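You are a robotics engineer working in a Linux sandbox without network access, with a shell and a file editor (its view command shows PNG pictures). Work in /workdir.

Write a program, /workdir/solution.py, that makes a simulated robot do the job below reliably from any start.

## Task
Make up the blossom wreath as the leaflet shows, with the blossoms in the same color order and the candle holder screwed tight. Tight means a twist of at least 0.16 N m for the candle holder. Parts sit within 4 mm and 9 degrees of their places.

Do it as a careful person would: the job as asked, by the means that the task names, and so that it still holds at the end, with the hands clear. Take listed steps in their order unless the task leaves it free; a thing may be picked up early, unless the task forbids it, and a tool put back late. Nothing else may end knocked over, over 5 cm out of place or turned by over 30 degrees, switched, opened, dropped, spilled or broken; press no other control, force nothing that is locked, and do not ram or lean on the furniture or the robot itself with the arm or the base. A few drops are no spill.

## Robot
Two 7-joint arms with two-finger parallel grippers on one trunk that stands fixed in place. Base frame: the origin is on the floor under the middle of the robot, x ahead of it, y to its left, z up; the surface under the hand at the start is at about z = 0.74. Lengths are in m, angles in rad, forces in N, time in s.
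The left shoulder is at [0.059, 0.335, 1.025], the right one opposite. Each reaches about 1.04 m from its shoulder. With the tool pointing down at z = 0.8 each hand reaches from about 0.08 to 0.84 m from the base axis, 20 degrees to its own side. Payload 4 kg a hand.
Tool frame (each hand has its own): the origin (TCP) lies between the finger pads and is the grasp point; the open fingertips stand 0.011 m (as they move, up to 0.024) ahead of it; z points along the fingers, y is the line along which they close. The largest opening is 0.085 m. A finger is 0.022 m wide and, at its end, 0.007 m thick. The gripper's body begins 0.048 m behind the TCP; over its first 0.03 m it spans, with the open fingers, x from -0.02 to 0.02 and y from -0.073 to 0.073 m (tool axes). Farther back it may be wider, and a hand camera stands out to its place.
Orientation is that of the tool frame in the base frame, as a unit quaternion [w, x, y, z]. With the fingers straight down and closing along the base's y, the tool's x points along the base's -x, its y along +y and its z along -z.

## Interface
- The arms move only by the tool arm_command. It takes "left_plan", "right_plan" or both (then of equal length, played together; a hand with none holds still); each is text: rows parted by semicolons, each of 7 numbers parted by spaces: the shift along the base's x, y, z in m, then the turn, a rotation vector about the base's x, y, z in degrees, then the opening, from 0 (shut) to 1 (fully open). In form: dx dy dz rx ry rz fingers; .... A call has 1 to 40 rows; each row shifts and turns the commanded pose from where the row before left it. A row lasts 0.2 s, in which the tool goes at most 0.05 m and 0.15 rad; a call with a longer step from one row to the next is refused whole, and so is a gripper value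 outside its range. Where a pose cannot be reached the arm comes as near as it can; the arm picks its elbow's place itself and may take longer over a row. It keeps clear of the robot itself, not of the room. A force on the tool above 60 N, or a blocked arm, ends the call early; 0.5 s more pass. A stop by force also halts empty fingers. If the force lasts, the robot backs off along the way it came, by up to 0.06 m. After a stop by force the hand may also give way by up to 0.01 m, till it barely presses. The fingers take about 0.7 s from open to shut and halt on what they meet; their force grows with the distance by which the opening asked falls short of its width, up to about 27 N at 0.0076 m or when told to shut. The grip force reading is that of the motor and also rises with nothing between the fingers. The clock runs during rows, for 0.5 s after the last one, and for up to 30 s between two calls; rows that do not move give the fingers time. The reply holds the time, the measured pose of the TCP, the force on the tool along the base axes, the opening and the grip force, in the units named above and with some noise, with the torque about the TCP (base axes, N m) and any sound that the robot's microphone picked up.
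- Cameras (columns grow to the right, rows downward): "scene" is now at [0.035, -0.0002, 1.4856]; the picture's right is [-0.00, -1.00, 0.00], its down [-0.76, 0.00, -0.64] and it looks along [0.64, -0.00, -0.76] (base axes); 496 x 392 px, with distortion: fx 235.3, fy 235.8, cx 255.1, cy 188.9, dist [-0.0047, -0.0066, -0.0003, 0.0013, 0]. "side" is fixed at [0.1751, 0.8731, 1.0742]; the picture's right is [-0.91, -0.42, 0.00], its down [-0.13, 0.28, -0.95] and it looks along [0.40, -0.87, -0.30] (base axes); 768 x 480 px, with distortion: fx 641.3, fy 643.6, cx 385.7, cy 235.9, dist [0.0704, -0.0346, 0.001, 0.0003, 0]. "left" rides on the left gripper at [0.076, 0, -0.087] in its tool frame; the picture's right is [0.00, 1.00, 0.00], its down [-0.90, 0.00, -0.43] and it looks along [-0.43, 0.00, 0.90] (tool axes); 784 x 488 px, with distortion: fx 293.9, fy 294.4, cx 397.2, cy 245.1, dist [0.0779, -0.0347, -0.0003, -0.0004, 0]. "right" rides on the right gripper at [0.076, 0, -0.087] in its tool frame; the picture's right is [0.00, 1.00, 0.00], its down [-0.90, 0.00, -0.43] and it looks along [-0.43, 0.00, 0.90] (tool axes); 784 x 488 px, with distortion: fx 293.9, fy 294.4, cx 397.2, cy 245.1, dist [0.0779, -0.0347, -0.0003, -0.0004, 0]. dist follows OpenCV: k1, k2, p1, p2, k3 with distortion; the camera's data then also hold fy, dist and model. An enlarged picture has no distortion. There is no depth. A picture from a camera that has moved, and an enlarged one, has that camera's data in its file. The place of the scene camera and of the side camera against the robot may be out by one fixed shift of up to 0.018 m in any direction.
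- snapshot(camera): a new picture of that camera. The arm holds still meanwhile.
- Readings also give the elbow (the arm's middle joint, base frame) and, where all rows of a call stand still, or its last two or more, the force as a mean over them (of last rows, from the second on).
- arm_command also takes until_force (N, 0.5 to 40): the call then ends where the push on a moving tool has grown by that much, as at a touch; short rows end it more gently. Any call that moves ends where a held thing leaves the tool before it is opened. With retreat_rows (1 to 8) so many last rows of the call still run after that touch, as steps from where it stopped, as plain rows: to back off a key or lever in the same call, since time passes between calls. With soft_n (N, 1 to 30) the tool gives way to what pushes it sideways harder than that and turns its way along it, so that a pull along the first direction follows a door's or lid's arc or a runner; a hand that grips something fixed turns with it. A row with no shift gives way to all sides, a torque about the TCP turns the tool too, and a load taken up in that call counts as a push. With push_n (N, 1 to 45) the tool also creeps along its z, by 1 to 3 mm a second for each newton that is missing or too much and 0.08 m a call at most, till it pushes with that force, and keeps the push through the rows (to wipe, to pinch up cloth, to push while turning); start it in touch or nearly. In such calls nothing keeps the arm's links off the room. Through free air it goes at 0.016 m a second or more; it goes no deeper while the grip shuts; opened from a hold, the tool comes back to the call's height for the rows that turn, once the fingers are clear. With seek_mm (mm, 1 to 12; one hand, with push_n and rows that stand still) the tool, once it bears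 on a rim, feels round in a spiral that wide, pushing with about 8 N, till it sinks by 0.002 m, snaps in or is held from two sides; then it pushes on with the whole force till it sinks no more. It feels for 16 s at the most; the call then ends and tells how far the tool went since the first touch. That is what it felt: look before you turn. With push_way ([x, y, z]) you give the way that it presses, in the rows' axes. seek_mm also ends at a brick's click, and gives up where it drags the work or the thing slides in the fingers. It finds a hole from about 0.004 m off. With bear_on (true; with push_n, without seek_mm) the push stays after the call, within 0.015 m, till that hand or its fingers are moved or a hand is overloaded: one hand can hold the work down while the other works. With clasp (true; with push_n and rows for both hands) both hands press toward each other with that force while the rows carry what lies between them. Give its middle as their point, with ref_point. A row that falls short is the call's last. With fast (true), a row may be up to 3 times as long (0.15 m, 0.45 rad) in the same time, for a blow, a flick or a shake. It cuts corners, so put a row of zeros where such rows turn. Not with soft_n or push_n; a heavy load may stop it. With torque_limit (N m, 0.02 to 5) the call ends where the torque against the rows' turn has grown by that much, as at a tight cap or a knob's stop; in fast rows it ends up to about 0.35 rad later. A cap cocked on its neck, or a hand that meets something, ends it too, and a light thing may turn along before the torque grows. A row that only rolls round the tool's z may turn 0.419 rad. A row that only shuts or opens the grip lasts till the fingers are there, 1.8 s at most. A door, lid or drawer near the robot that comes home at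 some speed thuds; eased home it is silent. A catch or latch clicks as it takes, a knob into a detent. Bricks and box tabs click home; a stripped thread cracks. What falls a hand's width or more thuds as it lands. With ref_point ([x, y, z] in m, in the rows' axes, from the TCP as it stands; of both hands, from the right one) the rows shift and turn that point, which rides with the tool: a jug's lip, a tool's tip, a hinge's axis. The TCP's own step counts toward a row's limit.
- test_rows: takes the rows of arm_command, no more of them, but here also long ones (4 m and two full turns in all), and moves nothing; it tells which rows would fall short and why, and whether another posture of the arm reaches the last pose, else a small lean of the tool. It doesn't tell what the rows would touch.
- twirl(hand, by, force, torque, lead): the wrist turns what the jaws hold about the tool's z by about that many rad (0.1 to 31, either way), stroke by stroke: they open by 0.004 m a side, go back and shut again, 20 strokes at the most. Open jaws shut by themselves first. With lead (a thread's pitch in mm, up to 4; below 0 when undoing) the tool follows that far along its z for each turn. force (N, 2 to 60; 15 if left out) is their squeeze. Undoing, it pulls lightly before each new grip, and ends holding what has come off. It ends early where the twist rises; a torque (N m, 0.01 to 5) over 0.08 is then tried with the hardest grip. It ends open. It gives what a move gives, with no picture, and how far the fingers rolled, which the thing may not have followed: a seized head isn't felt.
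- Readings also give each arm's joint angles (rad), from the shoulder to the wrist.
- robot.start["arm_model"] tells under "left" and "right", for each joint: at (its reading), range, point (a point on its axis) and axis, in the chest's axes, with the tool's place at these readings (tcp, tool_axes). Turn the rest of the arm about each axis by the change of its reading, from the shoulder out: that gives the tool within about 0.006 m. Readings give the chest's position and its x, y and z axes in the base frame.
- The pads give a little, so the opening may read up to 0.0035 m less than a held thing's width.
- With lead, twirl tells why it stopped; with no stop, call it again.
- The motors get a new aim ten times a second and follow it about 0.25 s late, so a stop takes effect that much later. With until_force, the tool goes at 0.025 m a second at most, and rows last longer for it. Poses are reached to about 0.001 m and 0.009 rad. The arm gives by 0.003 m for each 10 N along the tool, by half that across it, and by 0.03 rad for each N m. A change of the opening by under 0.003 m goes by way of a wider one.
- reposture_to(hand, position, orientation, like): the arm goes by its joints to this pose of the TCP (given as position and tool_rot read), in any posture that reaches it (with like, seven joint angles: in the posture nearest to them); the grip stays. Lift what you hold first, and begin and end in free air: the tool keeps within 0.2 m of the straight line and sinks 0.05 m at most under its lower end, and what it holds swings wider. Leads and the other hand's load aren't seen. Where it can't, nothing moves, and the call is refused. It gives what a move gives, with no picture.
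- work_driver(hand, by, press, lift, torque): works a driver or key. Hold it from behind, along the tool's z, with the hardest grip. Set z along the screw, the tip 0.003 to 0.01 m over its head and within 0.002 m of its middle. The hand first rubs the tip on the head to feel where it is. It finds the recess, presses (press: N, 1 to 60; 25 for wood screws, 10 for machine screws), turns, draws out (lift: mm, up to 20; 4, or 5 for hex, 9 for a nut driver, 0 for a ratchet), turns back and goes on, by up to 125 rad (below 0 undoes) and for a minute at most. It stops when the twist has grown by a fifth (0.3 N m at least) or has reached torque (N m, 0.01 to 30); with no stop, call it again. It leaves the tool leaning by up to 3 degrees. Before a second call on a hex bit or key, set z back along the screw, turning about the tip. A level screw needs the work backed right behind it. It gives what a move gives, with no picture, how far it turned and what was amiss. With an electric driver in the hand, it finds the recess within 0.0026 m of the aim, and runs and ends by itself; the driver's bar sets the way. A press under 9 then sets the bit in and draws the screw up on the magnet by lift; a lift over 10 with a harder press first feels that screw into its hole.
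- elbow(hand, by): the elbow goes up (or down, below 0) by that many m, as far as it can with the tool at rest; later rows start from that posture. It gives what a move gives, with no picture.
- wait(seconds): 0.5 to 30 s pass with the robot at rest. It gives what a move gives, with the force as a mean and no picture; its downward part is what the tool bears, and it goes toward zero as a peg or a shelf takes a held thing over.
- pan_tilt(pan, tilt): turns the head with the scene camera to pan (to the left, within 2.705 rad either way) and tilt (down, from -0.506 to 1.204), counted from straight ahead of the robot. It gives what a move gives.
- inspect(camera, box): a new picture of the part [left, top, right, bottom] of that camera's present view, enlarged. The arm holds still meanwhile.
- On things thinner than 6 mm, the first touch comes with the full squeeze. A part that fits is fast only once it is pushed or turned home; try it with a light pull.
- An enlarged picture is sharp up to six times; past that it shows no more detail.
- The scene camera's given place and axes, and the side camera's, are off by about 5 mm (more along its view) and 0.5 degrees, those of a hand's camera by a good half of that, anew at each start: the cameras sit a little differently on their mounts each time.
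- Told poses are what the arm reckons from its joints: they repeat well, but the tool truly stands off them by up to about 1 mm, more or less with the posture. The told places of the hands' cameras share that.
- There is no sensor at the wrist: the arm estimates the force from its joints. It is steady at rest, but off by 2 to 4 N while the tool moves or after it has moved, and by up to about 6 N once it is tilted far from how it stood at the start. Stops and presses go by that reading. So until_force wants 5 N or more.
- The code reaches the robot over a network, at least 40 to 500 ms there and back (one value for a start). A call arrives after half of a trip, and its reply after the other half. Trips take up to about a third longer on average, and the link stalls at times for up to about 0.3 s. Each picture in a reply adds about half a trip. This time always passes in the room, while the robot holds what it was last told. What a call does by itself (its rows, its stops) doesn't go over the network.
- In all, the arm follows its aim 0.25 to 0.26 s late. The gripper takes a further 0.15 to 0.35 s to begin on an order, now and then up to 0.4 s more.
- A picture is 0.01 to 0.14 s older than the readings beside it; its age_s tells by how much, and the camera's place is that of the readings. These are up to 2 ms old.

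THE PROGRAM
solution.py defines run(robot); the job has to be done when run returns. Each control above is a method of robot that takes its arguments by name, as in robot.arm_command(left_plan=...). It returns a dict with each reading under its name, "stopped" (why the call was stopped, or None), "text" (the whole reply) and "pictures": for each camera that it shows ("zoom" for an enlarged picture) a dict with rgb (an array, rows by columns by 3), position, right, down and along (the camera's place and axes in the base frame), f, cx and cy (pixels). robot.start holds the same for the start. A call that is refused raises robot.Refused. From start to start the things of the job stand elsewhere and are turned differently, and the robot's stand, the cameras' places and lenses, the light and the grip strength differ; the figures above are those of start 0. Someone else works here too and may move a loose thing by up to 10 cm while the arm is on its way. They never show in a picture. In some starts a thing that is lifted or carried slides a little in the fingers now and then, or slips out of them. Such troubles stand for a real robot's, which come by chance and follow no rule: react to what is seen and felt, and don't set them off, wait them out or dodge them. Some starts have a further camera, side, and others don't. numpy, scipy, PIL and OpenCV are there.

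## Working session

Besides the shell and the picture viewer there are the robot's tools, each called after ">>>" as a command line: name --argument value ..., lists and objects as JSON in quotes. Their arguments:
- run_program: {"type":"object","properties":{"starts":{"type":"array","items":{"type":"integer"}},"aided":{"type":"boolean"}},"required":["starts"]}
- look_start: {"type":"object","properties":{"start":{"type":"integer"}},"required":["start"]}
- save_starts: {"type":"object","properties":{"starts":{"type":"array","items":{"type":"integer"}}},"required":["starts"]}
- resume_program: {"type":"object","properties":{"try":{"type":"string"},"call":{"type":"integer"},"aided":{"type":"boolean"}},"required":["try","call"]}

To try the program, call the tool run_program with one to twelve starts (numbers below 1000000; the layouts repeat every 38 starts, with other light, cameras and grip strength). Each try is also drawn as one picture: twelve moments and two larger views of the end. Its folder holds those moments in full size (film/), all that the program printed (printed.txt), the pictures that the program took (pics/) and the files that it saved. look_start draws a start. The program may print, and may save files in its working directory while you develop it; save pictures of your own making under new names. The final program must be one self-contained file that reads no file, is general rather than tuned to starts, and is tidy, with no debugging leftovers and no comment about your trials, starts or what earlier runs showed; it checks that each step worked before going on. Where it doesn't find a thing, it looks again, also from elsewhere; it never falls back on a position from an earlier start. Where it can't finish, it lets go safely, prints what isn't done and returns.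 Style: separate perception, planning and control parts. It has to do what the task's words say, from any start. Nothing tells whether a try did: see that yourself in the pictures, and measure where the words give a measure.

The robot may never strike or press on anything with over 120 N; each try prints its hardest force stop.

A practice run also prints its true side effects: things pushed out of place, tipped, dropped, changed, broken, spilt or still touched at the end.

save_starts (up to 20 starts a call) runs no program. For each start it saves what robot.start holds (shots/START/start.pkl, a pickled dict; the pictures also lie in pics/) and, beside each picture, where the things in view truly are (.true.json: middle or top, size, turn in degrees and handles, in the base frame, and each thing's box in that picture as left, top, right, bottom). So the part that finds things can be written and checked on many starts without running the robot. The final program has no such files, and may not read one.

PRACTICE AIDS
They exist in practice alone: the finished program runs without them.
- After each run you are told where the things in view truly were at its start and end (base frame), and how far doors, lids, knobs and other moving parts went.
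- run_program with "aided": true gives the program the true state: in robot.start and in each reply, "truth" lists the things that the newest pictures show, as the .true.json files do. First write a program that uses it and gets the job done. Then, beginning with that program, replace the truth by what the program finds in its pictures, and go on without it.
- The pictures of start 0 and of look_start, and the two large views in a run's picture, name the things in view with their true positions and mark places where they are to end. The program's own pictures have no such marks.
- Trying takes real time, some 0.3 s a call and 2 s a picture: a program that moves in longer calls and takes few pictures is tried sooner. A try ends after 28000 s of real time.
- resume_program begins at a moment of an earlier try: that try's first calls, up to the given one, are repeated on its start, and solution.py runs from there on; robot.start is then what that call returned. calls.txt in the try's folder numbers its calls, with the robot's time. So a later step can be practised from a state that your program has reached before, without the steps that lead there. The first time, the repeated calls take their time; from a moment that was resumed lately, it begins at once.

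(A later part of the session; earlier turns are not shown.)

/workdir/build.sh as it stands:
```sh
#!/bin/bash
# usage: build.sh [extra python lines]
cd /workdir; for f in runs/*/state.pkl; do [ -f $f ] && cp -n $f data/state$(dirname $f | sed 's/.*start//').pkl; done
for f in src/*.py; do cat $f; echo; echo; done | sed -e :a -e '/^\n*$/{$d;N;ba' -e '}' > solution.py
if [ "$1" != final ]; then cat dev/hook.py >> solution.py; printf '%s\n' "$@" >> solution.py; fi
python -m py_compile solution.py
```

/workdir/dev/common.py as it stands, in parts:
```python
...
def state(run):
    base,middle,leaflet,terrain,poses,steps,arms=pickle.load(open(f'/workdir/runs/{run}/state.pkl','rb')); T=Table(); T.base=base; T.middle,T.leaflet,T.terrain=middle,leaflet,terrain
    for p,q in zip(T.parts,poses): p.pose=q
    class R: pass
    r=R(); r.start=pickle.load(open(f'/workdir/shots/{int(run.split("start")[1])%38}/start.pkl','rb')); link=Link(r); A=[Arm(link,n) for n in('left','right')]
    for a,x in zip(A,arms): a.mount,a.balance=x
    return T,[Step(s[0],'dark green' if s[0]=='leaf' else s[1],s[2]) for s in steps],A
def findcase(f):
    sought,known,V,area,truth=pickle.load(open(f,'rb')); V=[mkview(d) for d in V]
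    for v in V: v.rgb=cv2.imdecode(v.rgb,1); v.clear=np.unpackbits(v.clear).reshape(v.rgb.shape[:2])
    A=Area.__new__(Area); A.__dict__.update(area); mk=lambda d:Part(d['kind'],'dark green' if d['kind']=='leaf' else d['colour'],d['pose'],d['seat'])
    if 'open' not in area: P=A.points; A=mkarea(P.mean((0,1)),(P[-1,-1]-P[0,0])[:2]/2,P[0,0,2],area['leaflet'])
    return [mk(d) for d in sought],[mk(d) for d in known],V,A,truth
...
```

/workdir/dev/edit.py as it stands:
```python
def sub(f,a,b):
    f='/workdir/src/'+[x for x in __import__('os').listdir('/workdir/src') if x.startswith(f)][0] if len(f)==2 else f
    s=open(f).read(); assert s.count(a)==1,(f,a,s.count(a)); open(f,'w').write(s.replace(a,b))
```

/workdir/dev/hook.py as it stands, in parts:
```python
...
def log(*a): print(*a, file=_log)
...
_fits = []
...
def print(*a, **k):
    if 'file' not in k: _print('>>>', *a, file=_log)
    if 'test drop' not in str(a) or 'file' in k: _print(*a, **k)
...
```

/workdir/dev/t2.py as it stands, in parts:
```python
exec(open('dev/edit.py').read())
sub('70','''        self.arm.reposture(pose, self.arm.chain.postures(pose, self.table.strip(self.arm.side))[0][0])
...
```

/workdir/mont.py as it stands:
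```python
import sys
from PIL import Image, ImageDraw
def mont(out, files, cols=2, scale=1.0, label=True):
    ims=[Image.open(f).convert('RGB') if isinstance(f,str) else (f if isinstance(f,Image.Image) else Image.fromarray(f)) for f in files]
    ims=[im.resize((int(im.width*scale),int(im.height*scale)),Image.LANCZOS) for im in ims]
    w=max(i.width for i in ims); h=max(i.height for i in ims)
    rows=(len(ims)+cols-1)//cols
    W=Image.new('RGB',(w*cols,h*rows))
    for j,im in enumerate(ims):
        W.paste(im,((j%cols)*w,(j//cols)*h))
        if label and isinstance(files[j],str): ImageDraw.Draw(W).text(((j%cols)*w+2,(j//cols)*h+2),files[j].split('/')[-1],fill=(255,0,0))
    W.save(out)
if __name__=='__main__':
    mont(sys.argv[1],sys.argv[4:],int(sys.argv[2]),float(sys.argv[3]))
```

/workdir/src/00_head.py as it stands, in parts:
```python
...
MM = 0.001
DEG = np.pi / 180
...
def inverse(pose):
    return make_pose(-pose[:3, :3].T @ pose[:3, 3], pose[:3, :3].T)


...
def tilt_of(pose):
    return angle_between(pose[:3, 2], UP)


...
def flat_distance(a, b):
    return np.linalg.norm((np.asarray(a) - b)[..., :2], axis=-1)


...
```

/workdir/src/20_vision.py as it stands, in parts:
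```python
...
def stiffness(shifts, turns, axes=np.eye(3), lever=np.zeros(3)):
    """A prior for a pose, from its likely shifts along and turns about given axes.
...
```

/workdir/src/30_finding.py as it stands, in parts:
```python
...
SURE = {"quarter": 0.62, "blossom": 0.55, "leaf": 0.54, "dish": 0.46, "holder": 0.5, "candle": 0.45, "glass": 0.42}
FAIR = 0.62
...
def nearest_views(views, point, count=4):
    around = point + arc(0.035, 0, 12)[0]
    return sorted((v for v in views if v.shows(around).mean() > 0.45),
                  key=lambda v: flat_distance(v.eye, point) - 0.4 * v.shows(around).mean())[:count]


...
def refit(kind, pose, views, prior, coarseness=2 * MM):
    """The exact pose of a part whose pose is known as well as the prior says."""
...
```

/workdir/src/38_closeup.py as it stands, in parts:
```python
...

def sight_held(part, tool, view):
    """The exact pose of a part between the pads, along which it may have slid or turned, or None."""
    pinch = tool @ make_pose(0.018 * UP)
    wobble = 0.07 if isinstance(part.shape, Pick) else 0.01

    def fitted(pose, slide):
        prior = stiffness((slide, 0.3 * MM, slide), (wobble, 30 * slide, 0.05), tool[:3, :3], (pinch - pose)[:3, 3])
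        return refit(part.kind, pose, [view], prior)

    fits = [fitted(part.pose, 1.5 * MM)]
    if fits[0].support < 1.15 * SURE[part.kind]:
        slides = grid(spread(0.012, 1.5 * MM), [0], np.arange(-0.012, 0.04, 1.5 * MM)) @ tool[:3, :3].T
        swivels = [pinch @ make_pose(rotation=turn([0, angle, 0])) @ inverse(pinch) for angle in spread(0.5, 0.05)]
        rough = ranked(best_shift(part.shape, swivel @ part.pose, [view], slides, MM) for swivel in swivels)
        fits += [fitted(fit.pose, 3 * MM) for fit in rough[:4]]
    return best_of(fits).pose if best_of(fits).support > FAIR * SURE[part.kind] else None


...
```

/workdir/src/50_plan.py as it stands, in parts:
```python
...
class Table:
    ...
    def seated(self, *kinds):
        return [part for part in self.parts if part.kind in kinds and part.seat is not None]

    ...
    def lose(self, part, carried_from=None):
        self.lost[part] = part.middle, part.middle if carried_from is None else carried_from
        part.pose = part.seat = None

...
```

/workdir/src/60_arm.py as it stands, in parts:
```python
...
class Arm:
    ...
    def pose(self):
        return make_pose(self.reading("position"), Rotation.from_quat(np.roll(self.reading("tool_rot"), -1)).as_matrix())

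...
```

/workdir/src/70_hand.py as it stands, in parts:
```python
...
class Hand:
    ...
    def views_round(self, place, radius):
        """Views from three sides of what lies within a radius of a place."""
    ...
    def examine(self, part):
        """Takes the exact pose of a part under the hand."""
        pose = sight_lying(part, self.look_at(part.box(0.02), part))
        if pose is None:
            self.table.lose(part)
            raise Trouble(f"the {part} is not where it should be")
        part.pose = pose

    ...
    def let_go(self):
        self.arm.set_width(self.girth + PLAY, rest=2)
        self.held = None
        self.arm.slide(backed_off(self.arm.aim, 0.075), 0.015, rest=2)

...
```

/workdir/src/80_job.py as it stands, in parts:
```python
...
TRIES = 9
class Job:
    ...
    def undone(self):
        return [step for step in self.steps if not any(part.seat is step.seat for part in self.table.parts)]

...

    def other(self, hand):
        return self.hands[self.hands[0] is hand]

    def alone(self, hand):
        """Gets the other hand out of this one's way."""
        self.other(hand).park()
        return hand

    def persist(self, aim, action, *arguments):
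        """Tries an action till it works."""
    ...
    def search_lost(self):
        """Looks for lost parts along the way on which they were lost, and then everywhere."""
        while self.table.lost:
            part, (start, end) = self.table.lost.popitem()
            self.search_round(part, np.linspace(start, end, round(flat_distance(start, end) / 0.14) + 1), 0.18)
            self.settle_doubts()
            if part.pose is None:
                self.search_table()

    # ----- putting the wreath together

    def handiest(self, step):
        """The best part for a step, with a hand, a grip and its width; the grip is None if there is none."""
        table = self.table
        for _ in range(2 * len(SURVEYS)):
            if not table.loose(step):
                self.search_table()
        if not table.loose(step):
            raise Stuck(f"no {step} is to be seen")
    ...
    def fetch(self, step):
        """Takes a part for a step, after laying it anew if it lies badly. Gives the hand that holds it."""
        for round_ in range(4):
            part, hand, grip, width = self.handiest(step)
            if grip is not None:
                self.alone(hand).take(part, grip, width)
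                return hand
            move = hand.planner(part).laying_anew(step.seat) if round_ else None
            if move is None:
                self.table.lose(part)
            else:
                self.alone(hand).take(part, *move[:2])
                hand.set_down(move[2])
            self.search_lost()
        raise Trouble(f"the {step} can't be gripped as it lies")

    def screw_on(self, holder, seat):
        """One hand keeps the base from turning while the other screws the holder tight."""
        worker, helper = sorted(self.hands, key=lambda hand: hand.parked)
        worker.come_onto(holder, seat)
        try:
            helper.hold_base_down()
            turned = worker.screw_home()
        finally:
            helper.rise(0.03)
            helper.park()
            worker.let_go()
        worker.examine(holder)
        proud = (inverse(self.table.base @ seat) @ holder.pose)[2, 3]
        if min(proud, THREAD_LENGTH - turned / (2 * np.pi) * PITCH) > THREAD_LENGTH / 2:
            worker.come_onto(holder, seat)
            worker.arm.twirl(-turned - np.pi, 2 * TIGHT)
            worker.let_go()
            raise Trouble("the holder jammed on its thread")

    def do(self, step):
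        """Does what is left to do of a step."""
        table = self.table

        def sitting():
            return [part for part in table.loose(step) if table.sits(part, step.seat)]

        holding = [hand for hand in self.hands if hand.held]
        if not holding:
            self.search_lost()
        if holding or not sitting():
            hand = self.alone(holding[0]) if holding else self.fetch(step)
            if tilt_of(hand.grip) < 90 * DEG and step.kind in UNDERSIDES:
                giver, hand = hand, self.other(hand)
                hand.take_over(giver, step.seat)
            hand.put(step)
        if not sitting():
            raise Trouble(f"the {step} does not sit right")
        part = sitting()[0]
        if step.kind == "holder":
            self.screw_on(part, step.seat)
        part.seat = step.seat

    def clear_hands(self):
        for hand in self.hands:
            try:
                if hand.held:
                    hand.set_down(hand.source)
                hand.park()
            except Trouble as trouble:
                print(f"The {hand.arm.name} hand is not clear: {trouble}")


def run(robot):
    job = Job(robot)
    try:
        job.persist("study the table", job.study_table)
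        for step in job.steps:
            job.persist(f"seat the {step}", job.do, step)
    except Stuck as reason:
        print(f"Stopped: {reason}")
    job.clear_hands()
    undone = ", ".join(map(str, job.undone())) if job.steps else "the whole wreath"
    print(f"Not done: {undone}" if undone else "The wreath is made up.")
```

View /workdir/v/a.png

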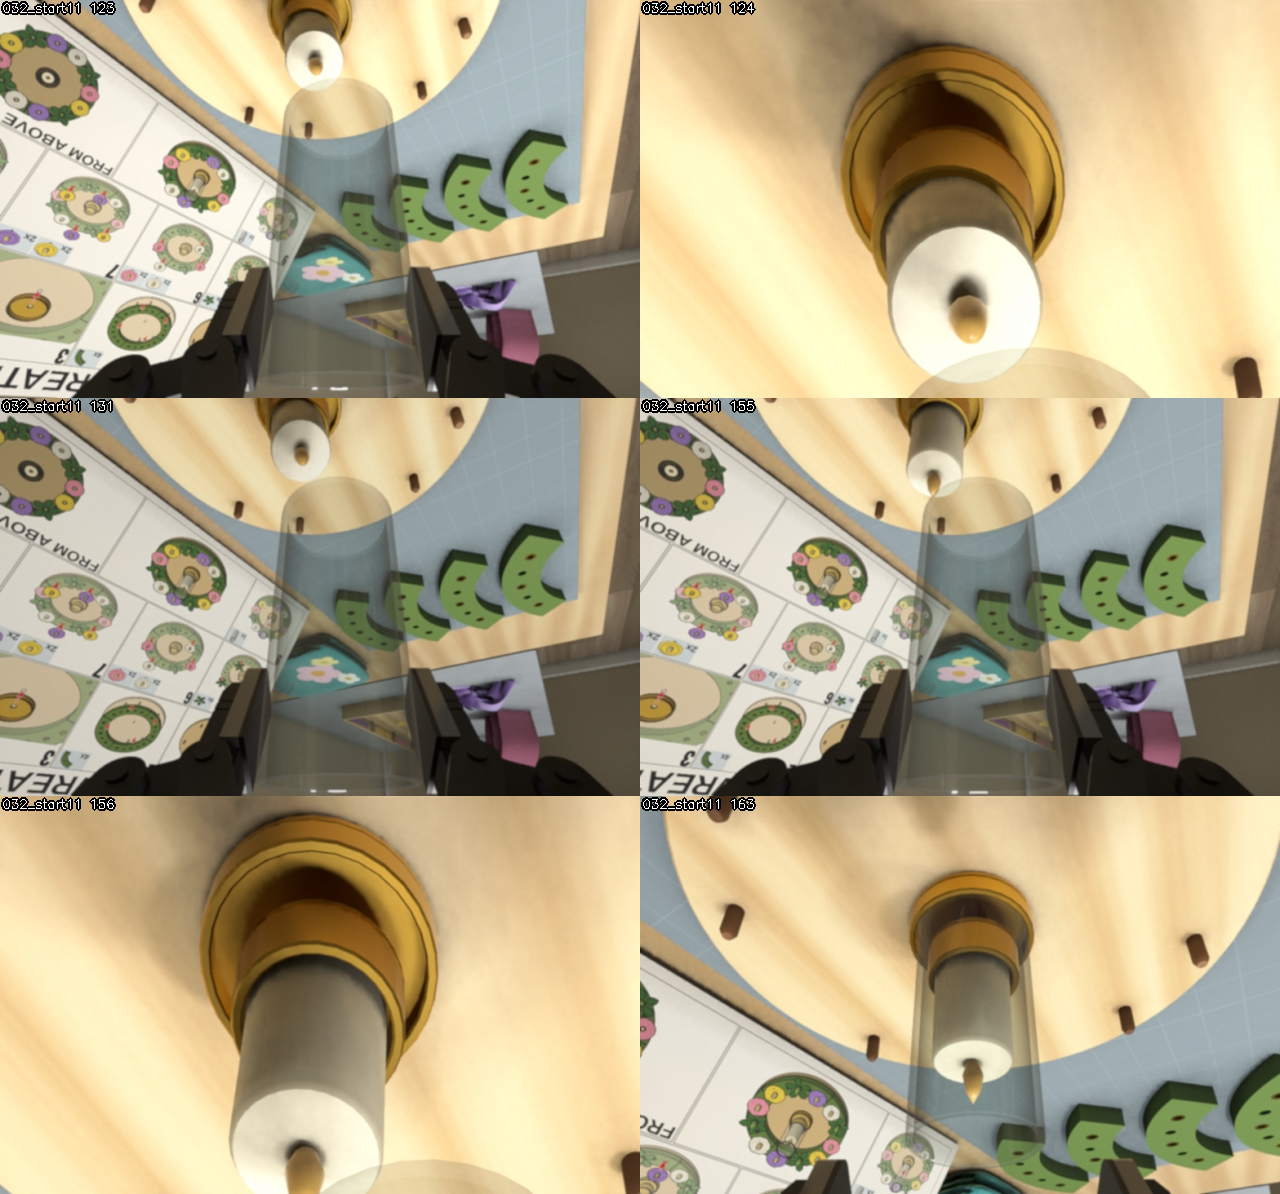

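```bash
cd /workdir && cat > dev/t.py <<'E'
exec(open('dev/common.py').read())
for run in sys.argv[1:]:
  T,steps,A=state(run) if os.path.exists(f'runs/{run}/state.pkl') else (None,)*3
  for f in sorted(glob.glob(f'runs/{run}/*_find.pkl'))[-14:]:
    sought,known,V,area,truth=findcase(f)
    S=[p for p in known if p.seat is not None]
    if len(S)<9 or len(V)>6: continue
    base=S[0].pose@inverse(S[0].seat)
    if flat_distance(area.points.mean((0,1)),base[:3,3])>0.13 or np.ptp(area.points[...,0])<0.3: continue
    out=[]; t=time.time()
    for p in S:
        n=nearest_views(V,p.middle)
        if len(n)<2 or p.kind in('quarter',): continue
        fit=refit(p.kind,p.pose,n,stiffness(2*MM,0.1)); off=inverse(p.pose)@fit.pose
        out.append(f'{p.kind[:2]} {fit.support/SURE[p.kind]:.2f}/{flat_distance(off[:3,3],0)/MM:.1f}/{off[2,3]/MM:.1f}/{tilt_of(off)/DEG:.0f}')
    print(f[5:],len(V),round(time.time()-t),' '.join(out))
E
timeout 550 python dev/t.py 026_start3 026_start10 031_start7
```

```text
(no output)
```

```bash
cd /workdir && ls runs; grep 'find #' runs/026_start3/log.txt | cut -c1-130 | tail -22;  grep 'find #' runs/031_start7/log.txt | cut -c1-150; df -h . | tail -1
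```

```text
002_start0
003_start0
004_start0
005_start0
006_start0
007_start0
007_start1
007_start2
008_start10
008_start11
008_start3
008_start4
008_start5
008_start6
008_start7
008_start8
008_start9
009_start12
009_start13
009_start14
009_start15
009_start16
009_start17
009_start18
009_start19
010_start4
011_start4
012_start4
013_start4
014_start4
015_start4
016_start4
017_start4
018_start4
019_start4
019_start6
020_start4
021_start0
021_start1
021_start2
021_start3
021_start4
021_start5
022_start4
023_start0
024_start0
024_start2
024_start3
025_start10
025_start13
025_start14
025_start3
025_start8
026_start10
026_start3
027_start2
028_start2
029_start8
030_start2
030_start8
031_start11
031_start12
031_start7
031_start9
032_start11
032_start14
032_start7
032_start9
   find #112 9 views 2s [('green quarter', (1, [410.0, 94.0, 782.0], np.float64(0.86)))]
   find #153 6 views 2s [('green quarter', (0, [339.0, 221.0, 765.0], np.float64(0.66)))]
   find #200 9 views 1s [('green quarter', (12, [303.0, 286.0, 785.0], np.float64(0.83)))]
   find #221 3 views 7s [('brass dish', (13, [229.0, 89.0, 751.0], np.float64(0.51)))]
   find #227 3 views 4s [('brass dish', (14, [230.0, 89.0, 753.0], np.float64(0.6)))]
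   find #252 6 views 2s [('brass dish', (8, [223.0, 89.0, 751.0], np.float64(0.53)))]
   find #293 6 views 1s [('brass holder', (0, [297.0, 161.0, 773.0], np.float64(0.67)))]
   find #354 9 views 7s [('green leaf', None)]
   find #380 12 views 4s [('green leaf', None)]
   find #427 9 views 19s [('green leaf', (36, [345.0, -1.0, 781.0], np.float64(0.55)))]
   find #433 3 views 7s [('green leaf', None)]
   find #463 14 views 5s [('green leaf', (36, [344.0, -1.0, 778.0], np.float64(0.71))), ('green leaf', None)]
   find #502 6 views 1s [('green leaf', (21, [284.0, -248.0, 768.0], np.float64(0.7)))]
   find #543 12 views 10s [('green leaf', None)]
   find #573 14 views 5s [('green leaf', None)]
   find #599 12 views 4s [('green leaf', None)]
   find #629 14 views 6s [('green leaf', None)]
   find #655 12 views 5s [('green leaf', None)]
   find #685 14 views 5s [('green leaf', None)]
   find #711 12 views 4s [('green leaf', None)]
   find #741 14 views 5s [('green leaf', None)]
   find #767 12 views 4s [('green leaf', None)]
   find #48 12 views 44s []
   find #270 9 views 19s [('pink blossom', (51, [462.0, -152.0, 769.0], np.float64(0.73)))]
   find #276 3 views 22s [('pink blossom', (51, [462.0, -152.0, 769.0], np.float64(0.65)))]
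/dev/vda        252G  5.8G   76G   8% /
```

```bash
cd /workdir && grep -H "Trying\|:" runs/0{19,20,21,22,24,25,31}_*/printed.txt | cut -c1-210
```

```text
runs/019_start4/printed.txt:green quarter: the fingers did not get round the green quarter
runs/019_start4/printed.txt:green quarter: the green quarter is not where it should be
runs/019_start4/printed.txt:brass dish: the brass dish did not go in
runs/019_start4/printed.txt:brass dish: the brass dish did not go in
runs/019_start4/printed.txt:brass dish: the brass dish did not go in
runs/019_start4/printed.txt:brass dish: the brass dish did not go in
runs/019_start4/printed.txt:brass holder: the brass holder did not go in
runs/019_start4/printed.txt:brass holder: the brass holder did not go in
runs/019_start4/printed.txt:brass holder: the brass holder did not go in
runs/019_start4/printed.txt:brass holder: the brass holder did not go in
runs/019_start4/printed.txt:brass holder: the brass holder did not go in
runs/019_start4/printed.txt:brass holder: the brass holder did not go in
runs/019_start4/printed.txt:brass holder: the brass holder did not go in
runs/019_start4/printed.txt:brass holder: the brass holder did not go in
runs/019_start4/printed.txt:brass holder: the brass holder did not go in
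runs/019_start4/printed.txt:Stopped: the brass holder could not be put in its place
runs/019_start4/printed.txt:Not done: brass holder, green leaf, green leaf, green leaf, green leaf, white blossom, white blossom, pink blossom, pink blossom, yellow blossom, yellow blossom, purple blossom, purp
runs/020_start4/printed.txt:[1.7, -0.9] [ 1.1 -0.7 -0.6] [ 0.6 -0.4 -7.1] [ 1.2 -0.1  1.1] 3.0999999999999943 ['the left tool went since the first touch: [-0.001, 0.0005, -0.0064]', 'stopped in row 3 (left hand
runs/020_start4/printed.txt:[-1.5, 0] [-1.1 -0.2 -0.2] [-1.3  0.7 -6.7] [0.7 1.1 1.4] 2.4000000000000057 ['the left tool went since the first touch: [-0.0006, 0.0005, -0.006]', 'stopped in row 3 (left hand): it
runs/020_start4/printed.txt:[0, 2.5] [0.5 2.7 0.3] [-3.6  2.7 -6.8] [ 1.4 -1.3 -0.5] 7.099999999999994 ['the left tool went since the first touch: [-0.004, 0.0, -0.007]', 'stopped in row 3 (left hand): it sank 
runs/021_start0/printed.txt:green leaf: the right arm was stopped: stopped in row 4 (right hand): the held thing left the tool; the commanded pose is now the measured one
runs/021_start0/printed.txt:green leaf: the fingers did not get round the green leaf
runs/021_start0/printed.txt:green leaf: reposture_to was refused: it found no way there; nothing moved
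runs/021_start0/printed.txt:green leaf: reposture_to was refused: it found no way there; nothing moved
runs/021_start0/printed.txt:green leaf: reposture_to was refused: it found no way there; nothing moved
runs/021_start0/printed.txt:green leaf: reposture_to was refused: it found no way there; nothing moved
runs/021_start0/printed.txt:green leaf: reposture_to was refused: it found no way there; nothing moved
runs/021_start0/printed.txt:green leaf: reposture_to was refused: it found no way there; nothing moved
runs/021_start0/printed.txt:green leaf: reposture_to was refused: it found no way there; nothing moved
runs/021_start0/printed.txt:Stopped: the green leaf could not be put in its place
runs/021_start0/printed.txt:The right hand is not clear: the right hand can't get there
runs/021_start0/printed.txt:Not done: green leaf, white blossom, white blossom, pink blossom, pink blossom, yellow blossom, yellow blossom, purple blossom, purple blossom, white candle, clear glass
runs/021_start1/printed.txt:white blossom: the white blossom did not go in
runs/021_start1/printed.txt:purple blossom: the right arm was stopped: stopped in row 8 (right hand): the held thing left the tool; the commanded pose is now the measured one
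runs/021_start1/printed.txt:white candle: the white candle did not go in
runs/021_start1/printed.txt:white candle: the white candle did not go in
runs/021_start1/printed.txt:clear glass: the clear glass did not go in
runs/021_start2/printed.txt:brass holder: the brass holder did not go in
runs/021_start2/printed.txt:pink blossom: the pink blossom did not go in
runs/021_start2/printed.txt:white candle: the white candle did not go in
runs/021_start2/printed.txt:white candle: the white candle did not go in
runs/021_start2/printed.txt:white candle: the white candle did not go in
runs/021_start2/printed.txt:white candle: the white candle did not go in
runs/021_start2/printed.txt:white candle: the white candle did not go in
runs/021_start2/printed.txt:white candle: the white candle did not go in
runs/021_start2/printed.txt:white candle: the white candle did not go in
runs/021_start2/printed.txt:white candle: the white candle did not go in
runs/021_start2/printed.txt:white candle: the white candle did not go in
runs/021_start2/printed.txt:Stopped: the white candle could not be put in its place
runs/021_start2/printed.txt:Not done: white candle, clear glass
runs/021_start3/printed.txt:green quarter: the seat of the green quarter was not where it should be
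runs/021_start3/printed.txt:green quarter: the seat of the green quarter was not where it should be
runs/021_start3/printed.txt:green quarter: the seat of the green quarter was not where it should be
runs/021_start3/printed.txt:green quarter: the seat of the green quarter was not where it should be
runs/021_start3/printed.txt:green quarter: the seat of the green quarter was not where it should be
runs/021_start3/printed.txt:green quarter: the seat of the green quarter was not where it should be
runs/021_start3/printed.txt:green quarter: the seat of the green quarter was not where it should be
runs/021_start3/printed.txt:green quarter: the seat of the green quarter was not where it should be
runs/021_start3/printed.txt:green quarter: the seat of the green quarter was not where it should be
runs/021_start3/printed.txt:Stopped: the green quarter could not be put in its place
runs/021_start3/printed.txt:Not done: green quarter, brass dish, brass holder, green leaf, green leaf, green leaf, green leaf, white blossom, white blossom, pink blossom, pink blossom, yellow blossom, yellow bl
runs/021_start4/printed.txt:white blossom: the fingers did not get round the white blossom
runs/021_start4/printed.txt:white blossom: the white blossom did not go in
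runs/021_start4/printed.txt:white candle: the white candle did not go in
runs/021_start4/printed.txt:white candle: the white candle did not go in
runs/021_start4/printed.txt:white candle: the white candle did not go in
runs/021_start4/printed.txt:white candle: the white candle did not go in
runs/021_start4/printed.txt:white candle: the white candle did not go in
runs/021_start5/printed.txt:pink blossom: the pink blossom did not go in
runs/021_start5/printed.txt:pink blossom: the pink blossom did not go in
runs/021_start5/printed.txt:pink blossom: the pink blossom did not go in
runs/021_start5/printed.txt:pink blossom: the pink blossom did not go in
runs/021_start5/printed.txt:pink blossom: the pink blossom did not go in
runs/024_start0/printed.txt:brass holder: the brass holder did not go in
runs/024_start0/printed.txt:white candle: the right hand can't get there
runs/024_start0/printed.txt:white candle: the right hand can't get there
runs/024_start0/printed.txt:white candle: the right hand can't get there
runs/024_start0/printed.txt:white candle: the right hand can't get there
runs/024_start0/printed.txt:white candle: the right hand can't get there
runs/024_start0/printed.txt:white candle: the right hand can't get there
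runs/024_start0/printed.txt:white candle: the right hand can't get there
runs/024_start0/printed.txt:white candle: the right hand can't get there
runs/024_start0/printed.txt:white candle: the right hand can't get there
runs/024_start0/printed.txt:Stopped: the white candle could not be put in its place
runs/024_start0/printed.txt:The right hand is not clear: the right hand can't get there
runs/024_start0/printed.txt:Not done: white candle, clear glass
runs/024_start2/printed.txt:green quarter: the fingers did not get round the green quarter
runs/024_start2/printed.txt:green quarter: the green quarter is not where it should be
runs/024_start3/printed.txt:brass dish: the brass dish can't be gripped as it lies
runs/024_start3/printed.txt:brass dish: the brass dish can't be gripped as it lies
runs/024_start3/printed.txt:brass dish: the brass dish can't be gripped as it lies
runs/024_start3/printed.txt:brass dish: the brass dish can't be gripped as it lies
runs/024_start3/printed.txt:brass dish: the brass dish can't be gripped as it lies
runs/024_start3/printed.txt:white candle: the white candle is not where it should be
runs/024_start3/printed.txt:white candle: the white candle can't be gripped as it lies
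runs/024_start3/printed.txt:white candle: the white candle did not go in
runs/024_start3/printed.txt:white candle: the white candle did not go in
runs/024_start3/printed.txt:white candle: the white candle did not go in
runs/024_start3/printed.txt:white candle: the white candle did not go in
runs/024_start3/printed.txt:white candle: the white candle did not go in
runs/024_start3/printed.txt:white candle: the white candle did not go in
runs/024_start3/printed.txt:white candle: the white candle did not go in
runs/024_start3/printed.txt:Stopped: the white candle could not be put in its place
runs/024_start3/printed.txt:Not done: white candle, clear glass
runs/025_start10/printed.txt:brass holder: the seat of the brass holder was not where it should be
runs/025_start14/printed.txt:green leaf: the fingers did not get round the green leaf
runs/025_start14/printed.txt:green leaf: the green leaf is not where it should be
runs/025_start14/printed.txt:clear glass: the left arm was stopped: stopped in row 10 (left hand): the held thing left the tool; the commanded pose is now the measured one
runs/025_start14/printed.txt:clear glass: the clear glass has moved
runs/025_start14/printed.txt:clear glass: the clear glass is not where it should be
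runs/025_start14/printed.txt:clear glass: the fingers did not get round the clear glass
runs/025_start14/printed.txt:clear glass: the fingers did not get round the clear glass
runs/025_start14/printed.txt:clear glass: the fingers did not get round the clear glass
runs/025_start14/printed.txt:clear glass: the fingers did not get round the clear glass
runs/025_start14/printed.txt:clear glass: the clear glass has moved
runs/025_start14/printed.txt:clear glass: the fingers did not get round the clear glass
runs/025_start14/printed.txt:Stopped: the clear glass could not be put in its place
runs/025_start14/printed.txt:Not done: clear glass
runs/025_start8/printed.txt:green quarter: the green quarter did not go in
runs/025_start8/printed.txt:green quarter: the green quarter did not go in
runs/025_start8/printed.txt:purple blossom: the right arm was stopped: stopped in row 13 (right hand): the held thing left the tool; the commanded pose is now the measured one
runs/031_start11/printed.txt:Trying to seat the purple blossom: the fingers did not get round the purple blossom
runs/031_start12/printed.txt:Trying to seat the purple blossom: the right arm was stopped: out of reach
runs/031_start12/printed.txt:Trying to seat the purple blossom: the purple blossom can't be seated as it is held
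runs/031_start7/printed.txt:Trying to seat the pink blossom: the right arm was stopped: stopped in row 13 (right hand): the held thing left the tool; the commanded pose is now the measured one
```

```bash
cd /workdir && python - <<'E'
exec(open('dev/edit.py').read())
sub('38','''def sight_held(''','''def has_stayed(part, views):
    """Whether views from some way off show a part as it was left."""
    fit = refit(part.kind, part.pose, views, stiffness(2 * MM, 0.1))
    off = inverse(part.pose) @ fit.pose
    return fit.support > FAIR * SURE[part.kind] and np.linalg.norm(off[:3, 3]) < 6 * MM and tilt_of(off) < 6 * DEG


def sight_held(''')
sub('80','''    # ----- putting the wreath together
''','''    def check_wreath(self):
        """Looks whether the picks and the candle still sit. Any that don't count as loose again."""
        table = self.table
        views = list(self.alone(self.at_work()).views_round(table.base[:3, 3], 0.16))
        for part in table.seated("leaf", "blossom", "candle"):
            if not has_stayed(part, views):
                table.lose(part)
        self.search_lost()

    # ----- putting the wreath together
''')
sub('80','''    def other(self, hand):''','''    def at_work(self):
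        return min(self.hands, key=lambda hand: hand.parked)

    def other(self, hand):''')
sub('80','''        worker, helper = sorted(self.hands, key=lambda hand: hand.parked)
''','''        worker, helper = self.at_work(), self.other(self.at_work())
''')
sub('80','''            worker.let_go()
        worker.examine(holder)
''','''            worker.let_go()
            worker.examine(holder)
''')
sub('80','''        """Does what is left to do of a step."""''','''        """Does what is left to do of a step. The last one waits till all that went before is seen to hold."""''')
sub('80','''            self.search_lost()
        if holding or not sitting():''','''            self.search_lost()
            if step is self.steps[-1]:
                self.check_wreath()
            if step is not self.undone()[0]:
                return
        if holding or not sitting():''')
sub('80','''    def clear_hands(self):''','''    def build(self):
        """Takes the steps in their order, and goes back to any that has come undone."""
        for _ in range(len(self.steps) + TRIES):
            for step in self.undone()[:1]:
                self.persist(f"seat the {step}", self.do, step)

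    def clear_hands(self):''')
sub('80','''        for step in job.steps:
            job.persist(f"seat the {step}", job.do, step)
''','''        job.build()
''')
E
cat >> dev/hook.py <<'E'
_stayed = has_stayed
def has_stayed(p, views):
    _fits.clear(); r = _stayed(p, views); f = _fits[-1]; off = inverse(p.pose) @ f.pose
    log(f"   stayed {p} {r} sup {f.support / SURE[p.kind]:.2f} off {(off[:3, 3] / MM).round(1)} tilt {tilt_of(off) / DEG:.1f}"); return r
E
./build.sh "CACHE=False"
```

```text
(no output)
```

>>> run_program --starts '[15,16,17,18,19]' --aided true

```text
start 15: the program ran to its end; ended at 802 s after 384 calls; force stops 0; side effects: none; picture: runs/033_start15/film.png
truly, at the start (base frame, m): wreath base middle [0.565, 0.0, 0.764], turned -90.0 degrees; ring quarter middle [0.438, 0.325, 0.757], turned 0.0 degrees; ring quarter middle [0.514, 0.325, 0.757], turned 0.0 degrees; ring quarter middle [0.59, 0.325, 0.757], turned 0.0 degrees; ring quarter middle [0.666, 0.325, 0.757], turned 0.0 degrees; blossom pick middle [0.43, -0.205, 0.772], turned -90.0 degrees; leaf pick middle [0.432, -0.293, 0.769], turned -61.0 degrees; blossom pick middle [0.51, -0.375, 0.772], turned -32.0 degrees; blossom pick middle [0.594, -0.361, 0.772], turned -85.0 degrees; leaf pick middle [0.513, -0.204, 0.769], turned 26.0 degrees; blossom pick middle [0.617, -0.183, 0.77], turned -77.0 degrees; blossom pick middle [0.423, -0.473, 0.762], turned 164.0 degrees; leaf pick middle [0.655, -0.466, 0.759], turned -128.0 degrees; blossom pick middle [0.43, -0.375, 0.772], turned 142.0 degrees; blossom pick middle [0.51, -0.47, 0.762], turned -29.0 degrees; leaf pick middle [0.674, -0.263, 0.767], turned 86.0 degrees
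truly, at the end (base frame, m): wreath base middle [0.566, -0.001, 0.764], turned -90.0 degrees; ring quarter middle [0.495, 0.071, 0.771], turned 135.0 degrees; ring quarter middle [0.637, 0.07, 0.771], turned 45.0 degrees; ring quarter middle [0.636, -0.072, 0.771], turned -45.0 degrees; ring quarter middle [0.496, -0.071, 0.771], turned -135.0 degrees; blossom pick middle [0.537, 0.11, 0.786], turned -75.0 degrees; leaf pick middle [0.646, -0.085, 0.783], turned -101.0 degrees; blossom pick middle [0.457, 0.03, 0.786], turned 38.0 degrees; blossom pick middle [0.676, 0.029, 0.786], turned -45.0 degrees; leaf pick middle [0.489, -0.078, 0.783], turned 49.0 degrees; blossom pick middle [0.537, -0.111, 0.786], turned -59.0 degrees; blossom pick middle [0.595, -0.111, 0.786], turned -120.0 degrees; leaf pick middle [0.488, 0.078, 0.783], turned -56.0 degrees; blossom pick middle [0.676, -0.031, 0.786], turned -120.0 degrees; blossom pick middle [0.457, -0.029, 0.786], turned 30.0 degrees; leaf pick middle [0.644, 0.082, 0.783], turned 154.0 degrees
Trying to seat the green quarter: the fingers did not get round the green quarter
The wreath is made up.

start 16: the program ran to its end; ended at 778 s after 371 calls; force stops 0; side effects: none; picture: runs/033_start16/film.png
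truly, at the start (base frame, m): wreath base middle [0.465, -0.05, 0.764], turned -90.0 degrees; ring quarter middle [0.321, 0.356, 0.757], turned -174.0 degrees; ring quarter middle [0.414, 0.275, 0.757], turned 0.0 degrees; ring quarter middle [0.49, 0.275, 0.757], turned 0.0 degrees; ring quarter middle [0.566, 0.275, 0.757], turned 0.0 degrees; blossom pick middle [0.272, -0.186, 0.762], turned 76.0 degrees; leaf pick middle [0.314, -0.402, 0.767], turned 10.0 degrees; blossom pick middle [0.41, -0.425, 0.772], turned -32.0 degrees; blossom pick middle [0.584, -0.475, 0.77], turned -157.0 degrees; leaf pick middle [0.413, -0.254, 0.769], turned 26.0 degrees; blossom pick middle [0.49, -0.255, 0.772], turned 55.0 degrees; blossom pick middle [0.49, -0.34, 0.772], turned 84.0 degrees; leaf pick middle [0.569, -0.252, 0.769], turned 113.0 degrees; blossom pick middle [0.396, -0.517, 0.762], turned 70.0 degrees; blossom pick middle [0.485, -0.517, 0.762], turned 57.0 degrees; leaf pick middle [0.567, -0.341, 0.769], turned -160.0 degrees
truly, at the end (base frame, m): wreath base middle [0.465, -0.05, 0.764], turned -90.0 degrees; ring quarter middle [0.395, 0.021, 0.771], turned 135.0 degrees; ring quarter middle [0.396, -0.121, 0.771], turned -134.0 degrees; ring quarter middle [0.537, -0.12, 0.771], turned -44.0 degrees; ring quarter middle [0.536, 0.021, 0.771], turned 45.0 degrees; blossom pick middle [0.497, -0.159, 0.786], turned 60.0 degrees; leaf pick middle [0.551, -0.131, 0.783], turned -24.0 degrees; blossom pick middle [0.576, -0.078, 0.786], turned 75.0 degrees; blossom pick middle [0.576, -0.021, 0.786], turned -104.0 degrees; leaf pick middle [0.389, -0.128, 0.783], turned 35.0 degrees; blossom pick middle [0.495, 0.06, 0.786], turned 75.0 degrees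; blossom pick middle [0.436, 0.06, 0.786], turned 121.0 degrees; leaf pick middle [0.545, 0.034, 0.783], turned 109.0 degrees; blossom pick middle [0.356, -0.02, 0.786], turned 166.0 degrees; blossom pick middle [0.356, -0.08, 0.786], turned 135.0 degrees; leaf pick middle [0.384, 0.028, 0.783], turned -115.0 degrees
The wreath is made up.

start 17: the program ran to its end; ended at 993 s after 448 calls; force stops 0; side effects: none; picture: runs/033_start17/film.png
truly, at the start (base frame, m): wreath base middle [0.415, -0.1, 0.764], turned -90.0 degrees; ring quarter middle [0.288, 0.225, 0.757], turned 0.0 degrees; ring quarter middle [0.364, 0.225, 0.757], turned 0.0 degrees; ring quarter middle [0.44, 0.225, 0.757], turned 0.0 degrees; ring quarter middle [0.516, 0.225, 0.757], turned 0.0 degrees; blossom pick middle [0.257, -0.302, 0.772], turned -24.0 degrees; leaf pick middle [0.442, -0.565, 0.759], turned -99.0 degrees; blossom pick middle [0.236, -0.402, 0.77], turned -95.0 degrees; blossom pick middle [0.608, -0.375, 0.762], turned -97.0 degrees; leaf pick middle [0.363, -0.304, 0.769], turned 26.0 degrees; blossom pick middle [0.44, -0.305, 0.772], turned 55.0 degrees; blossom pick middle [0.44, -0.39, 0.772], turned 84.0 degrees; leaf pick middle [0.519, -0.302, 0.769], turned 113.0 degrees; blossom pick middle [0.288, -0.573, 0.762], turned 100.0 degrees; blossom pick middle [0.549, -0.508, 0.77], turned -22.0 degrees; leaf pick middle [0.517, -0.391, 0.769], turned -160.0 degrees
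truly, at the end (base frame, m): wreath base middle [0.415, -0.1, 0.764], turned -90.0 degrees; ring quarter middle [0.345, -0.03, 0.771], turned 136.0 degrees; ring quarter middle [0.346, -0.171, 0.771], turned -135.0 degrees; ring quarter middle [0.487, -0.17, 0.771], turned -44.0 degrees; ring quarter middle [0.487, -0.029, 0.771], turned 45.0 degrees; blossom pick middle [0.447, -0.209, 0.786], turned -44.0 degrees; leaf pick middle [0.497, -0.024, 0.783], turned -71.0 degrees; blossom pick middle [0.526, -0.128, 0.786], turned 30.0 degrees; blossom pick middle [0.526, -0.071, 0.786], turned 135.0 degrees; leaf pick middle [0.498, -0.176, 0.783], turned 76.0 degrees; blossom pick middle [0.445, 0.01, 0.786], turned 90.0 degrees; blossom pick middle [0.386, 0.01, 0.786], turned 121.0 degrees; leaf pick middle [0.333, -0.181, 0.783], turned -167.0 degrees; blossom pick middle [0.307, -0.071, 0.786], turned -164.0 degrees; blossom pick middle [0.307, -0.13, 0.786], turned -30.0 degrees; leaf pick middle [0.333, -0.022, 0.783], turned -132.0 degrees
Trying to seat the purple blossom: the right arm was stopped: stopped in row 15 (right hand): the held thing left the tool; the commanded pose is now the measured one
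Trying to seat the purple blossom: the fingers did not get round the purple blossom
The wreath is made up.

start 18: the program ran to its end; ended at 1005 s after 440 calls; force stops 0; side effects: none; picture: runs/033_start18/film.png
truly, at the start (base frame, m): wreath base middle [0.415, -0.1, 0.764], turned -90.0 degrees; ring quarter middle [0.242, 0.23, 0.757], turned -11.0 degrees; ring quarter middle [0.364, 0.225, 0.757], turned 0.0 degrees; ring quarter middle [0.44, 0.225, 0.757], turned 0.0 degrees; ring quarter middle [0.516, 0.225, 0.757], turned 0.0 degrees; blossom pick middle [0.228, -0.28, 0.762], turned 149.0 degrees; leaf pick middle [0.282, -0.393, 0.769], turned -61.0 degrees; blossom pick middle [0.36, -0.475, 0.772], turned -32.0 degrees; blossom pick middle [0.313, -0.559, 0.762], turned 56.0 degrees; leaf pick middle [0.416, -0.344, 0.767], turned 7.0 degrees; blossom pick middle [0.228, -0.135, 0.762], turned -165.0 degrees; blossom pick middle [0.512, -0.558, 0.762], turned -11.0 degrees; leaf pick middle [0.519, -0.302, 0.769], turned 113.0 degrees; blossom pick middle [0.236, -0.547, 0.762], turned 94.0 degrees; blossom pick middle [0.44, -0.475, 0.772], turned 171.0 degrees; leaf pick middle [0.517, -0.391, 0.769], turned -160.0 degrees
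truly, at the end (base frame, m): wreath base middle [0.417, -0.095, 0.764], turned -90.0 degrees; ring quarter middle [0.347, -0.024, 0.771], turned 135.0 degrees; ring quarter middle [0.347, -0.165, 0.771], turned -135.0 degrees; ring quarter middle [0.489, -0.165, 0.771], turned -45.0 degrees; ring quarter middle [0.487, -0.024, 0.771], turned 45.0 degrees; blossom pick middle [0.448, -0.205, 0.786], turned 120.0 degrees; leaf pick middle [0.502, -0.175, 0.783], turned 5.0 degrees; blossom pick middle [0.309, -0.065, 0.786], turned 29.0 degrees; blossom pick middle [0.307, -0.123, 0.786], turned 135.0 degrees; leaf pick middle [0.34, -0.173, 0.783], turned 35.0 degrees; blossom pick middle [0.387, -0.204, 0.786], turned -150.0 degrees; blossom pick middle [0.389, 0.015, 0.786], turned 61.0 degrees; leaf pick middle [0.496, -0.011, 0.783], turned 109.0 degrees; blossom pick middle [0.528, -0.125, 0.786], turned -89.0 degrees; blossom pick middle [0.527, -0.066, 0.786], turned -152.0 degrees; leaf pick middle [0.338, -0.018, 0.783], turned -71.0 degrees
Trying to seat the brass holder: the brass holder does not sit right
Trying to seat the white blossom: the fingers did not get round the white blossom
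Trying to seat the white candle: the white candle does not sit right
The wreath is made up.

start 19: the program ran to its end; ended at 840 s after 385 calls; force stops 0; side effects: none; picture: runs/033_start19/film.png
truly, at the start (base frame, m): wreath base middle [0.465, 0.0, 0.764], turned -90.0 degrees; ring quarter middle [0.338, 0.325, 0.757], turned 0.0 degrees; ring quarter middle [0.414, 0.325, 0.757], turned 0.0 degrees; ring quarter middle [0.49, 0.325, 0.757], turned 0.0 degrees; ring quarter middle [0.566, 0.325, 0.757], turned 0.0 degrees; blossom pick middle [0.297, -0.195, 0.77], turned -96.0 degrees; leaf pick middle [0.379, -0.324, 0.763], turned -133.0 degrees; blossom pick middle [0.449, -0.459, 0.762], turned 25.0 degrees; blossom pick middle [0.57, -0.375, 0.772], turned -3.0 degrees; leaf pick middle [0.413, -0.204, 0.769], turned 26.0 degrees; blossom pick middle [0.49, -0.205, 0.772], turned 55.0 degrees; blossom pick middle [0.49, -0.29, 0.772], turned 84.0 degrees; leaf pick middle [0.569, -0.202, 0.769], turned 113.0 degrees; blossom pick middle [0.346, -0.416, 0.77], turned -68.0 degrees; blossom pick middle [0.577, -0.455, 0.762], turned -169.0 degrees; leaf pick middle [0.567, -0.291, 0.769], turned -160.0 degrees
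truly, at the end (base frame, m): wreath base middle [0.462, -0.001, 0.764], turned -89.0 degrees; ring quarter middle [0.389, 0.068, 0.771], turned 137.0 degrees; ring quarter middle [0.393, -0.073, 0.771], turned -133.0 degrees; ring quarter middle [0.536, -0.07, 0.771], turned -43.0 degrees; ring quarter middle [0.531, 0.071, 0.771], turned 47.0 degrees; blossom pick middle [0.496, -0.11, 0.786], turned -89.0 degrees; leaf pick middle [0.548, -0.077, 0.783], turned 51.0 degrees; blossom pick middle [0.351, 0.026, 0.786], turned 106.0 degrees; blossom pick middle [0.572, 0.032, 0.786], turned 46.0 degrees; leaf pick middle [0.387, -0.081, 0.783], turned 36.0 degrees; blossom pick middle [0.488, 0.109, 0.786], turned 77.0 degrees; blossom pick middle [0.43, 0.109, 0.786], turned 122.0 degrees; leaf pick middle [0.539, 0.084, 0.783], turned 124.0 degrees; blossom pick middle [0.573, -0.027, 0.786], turned 47.0 degrees; blossom pick middle [0.354, -0.033, 0.786], turned -104.0 degrees; leaf pick middle [0.376, 0.075, 0.783], turned -130.0 degrees
Trying to seat the brass holder: the brass holder is not where it should be
Trying to seat the brass holder: the seat of the brass holder was not where it should be
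The wreath is made up.
```

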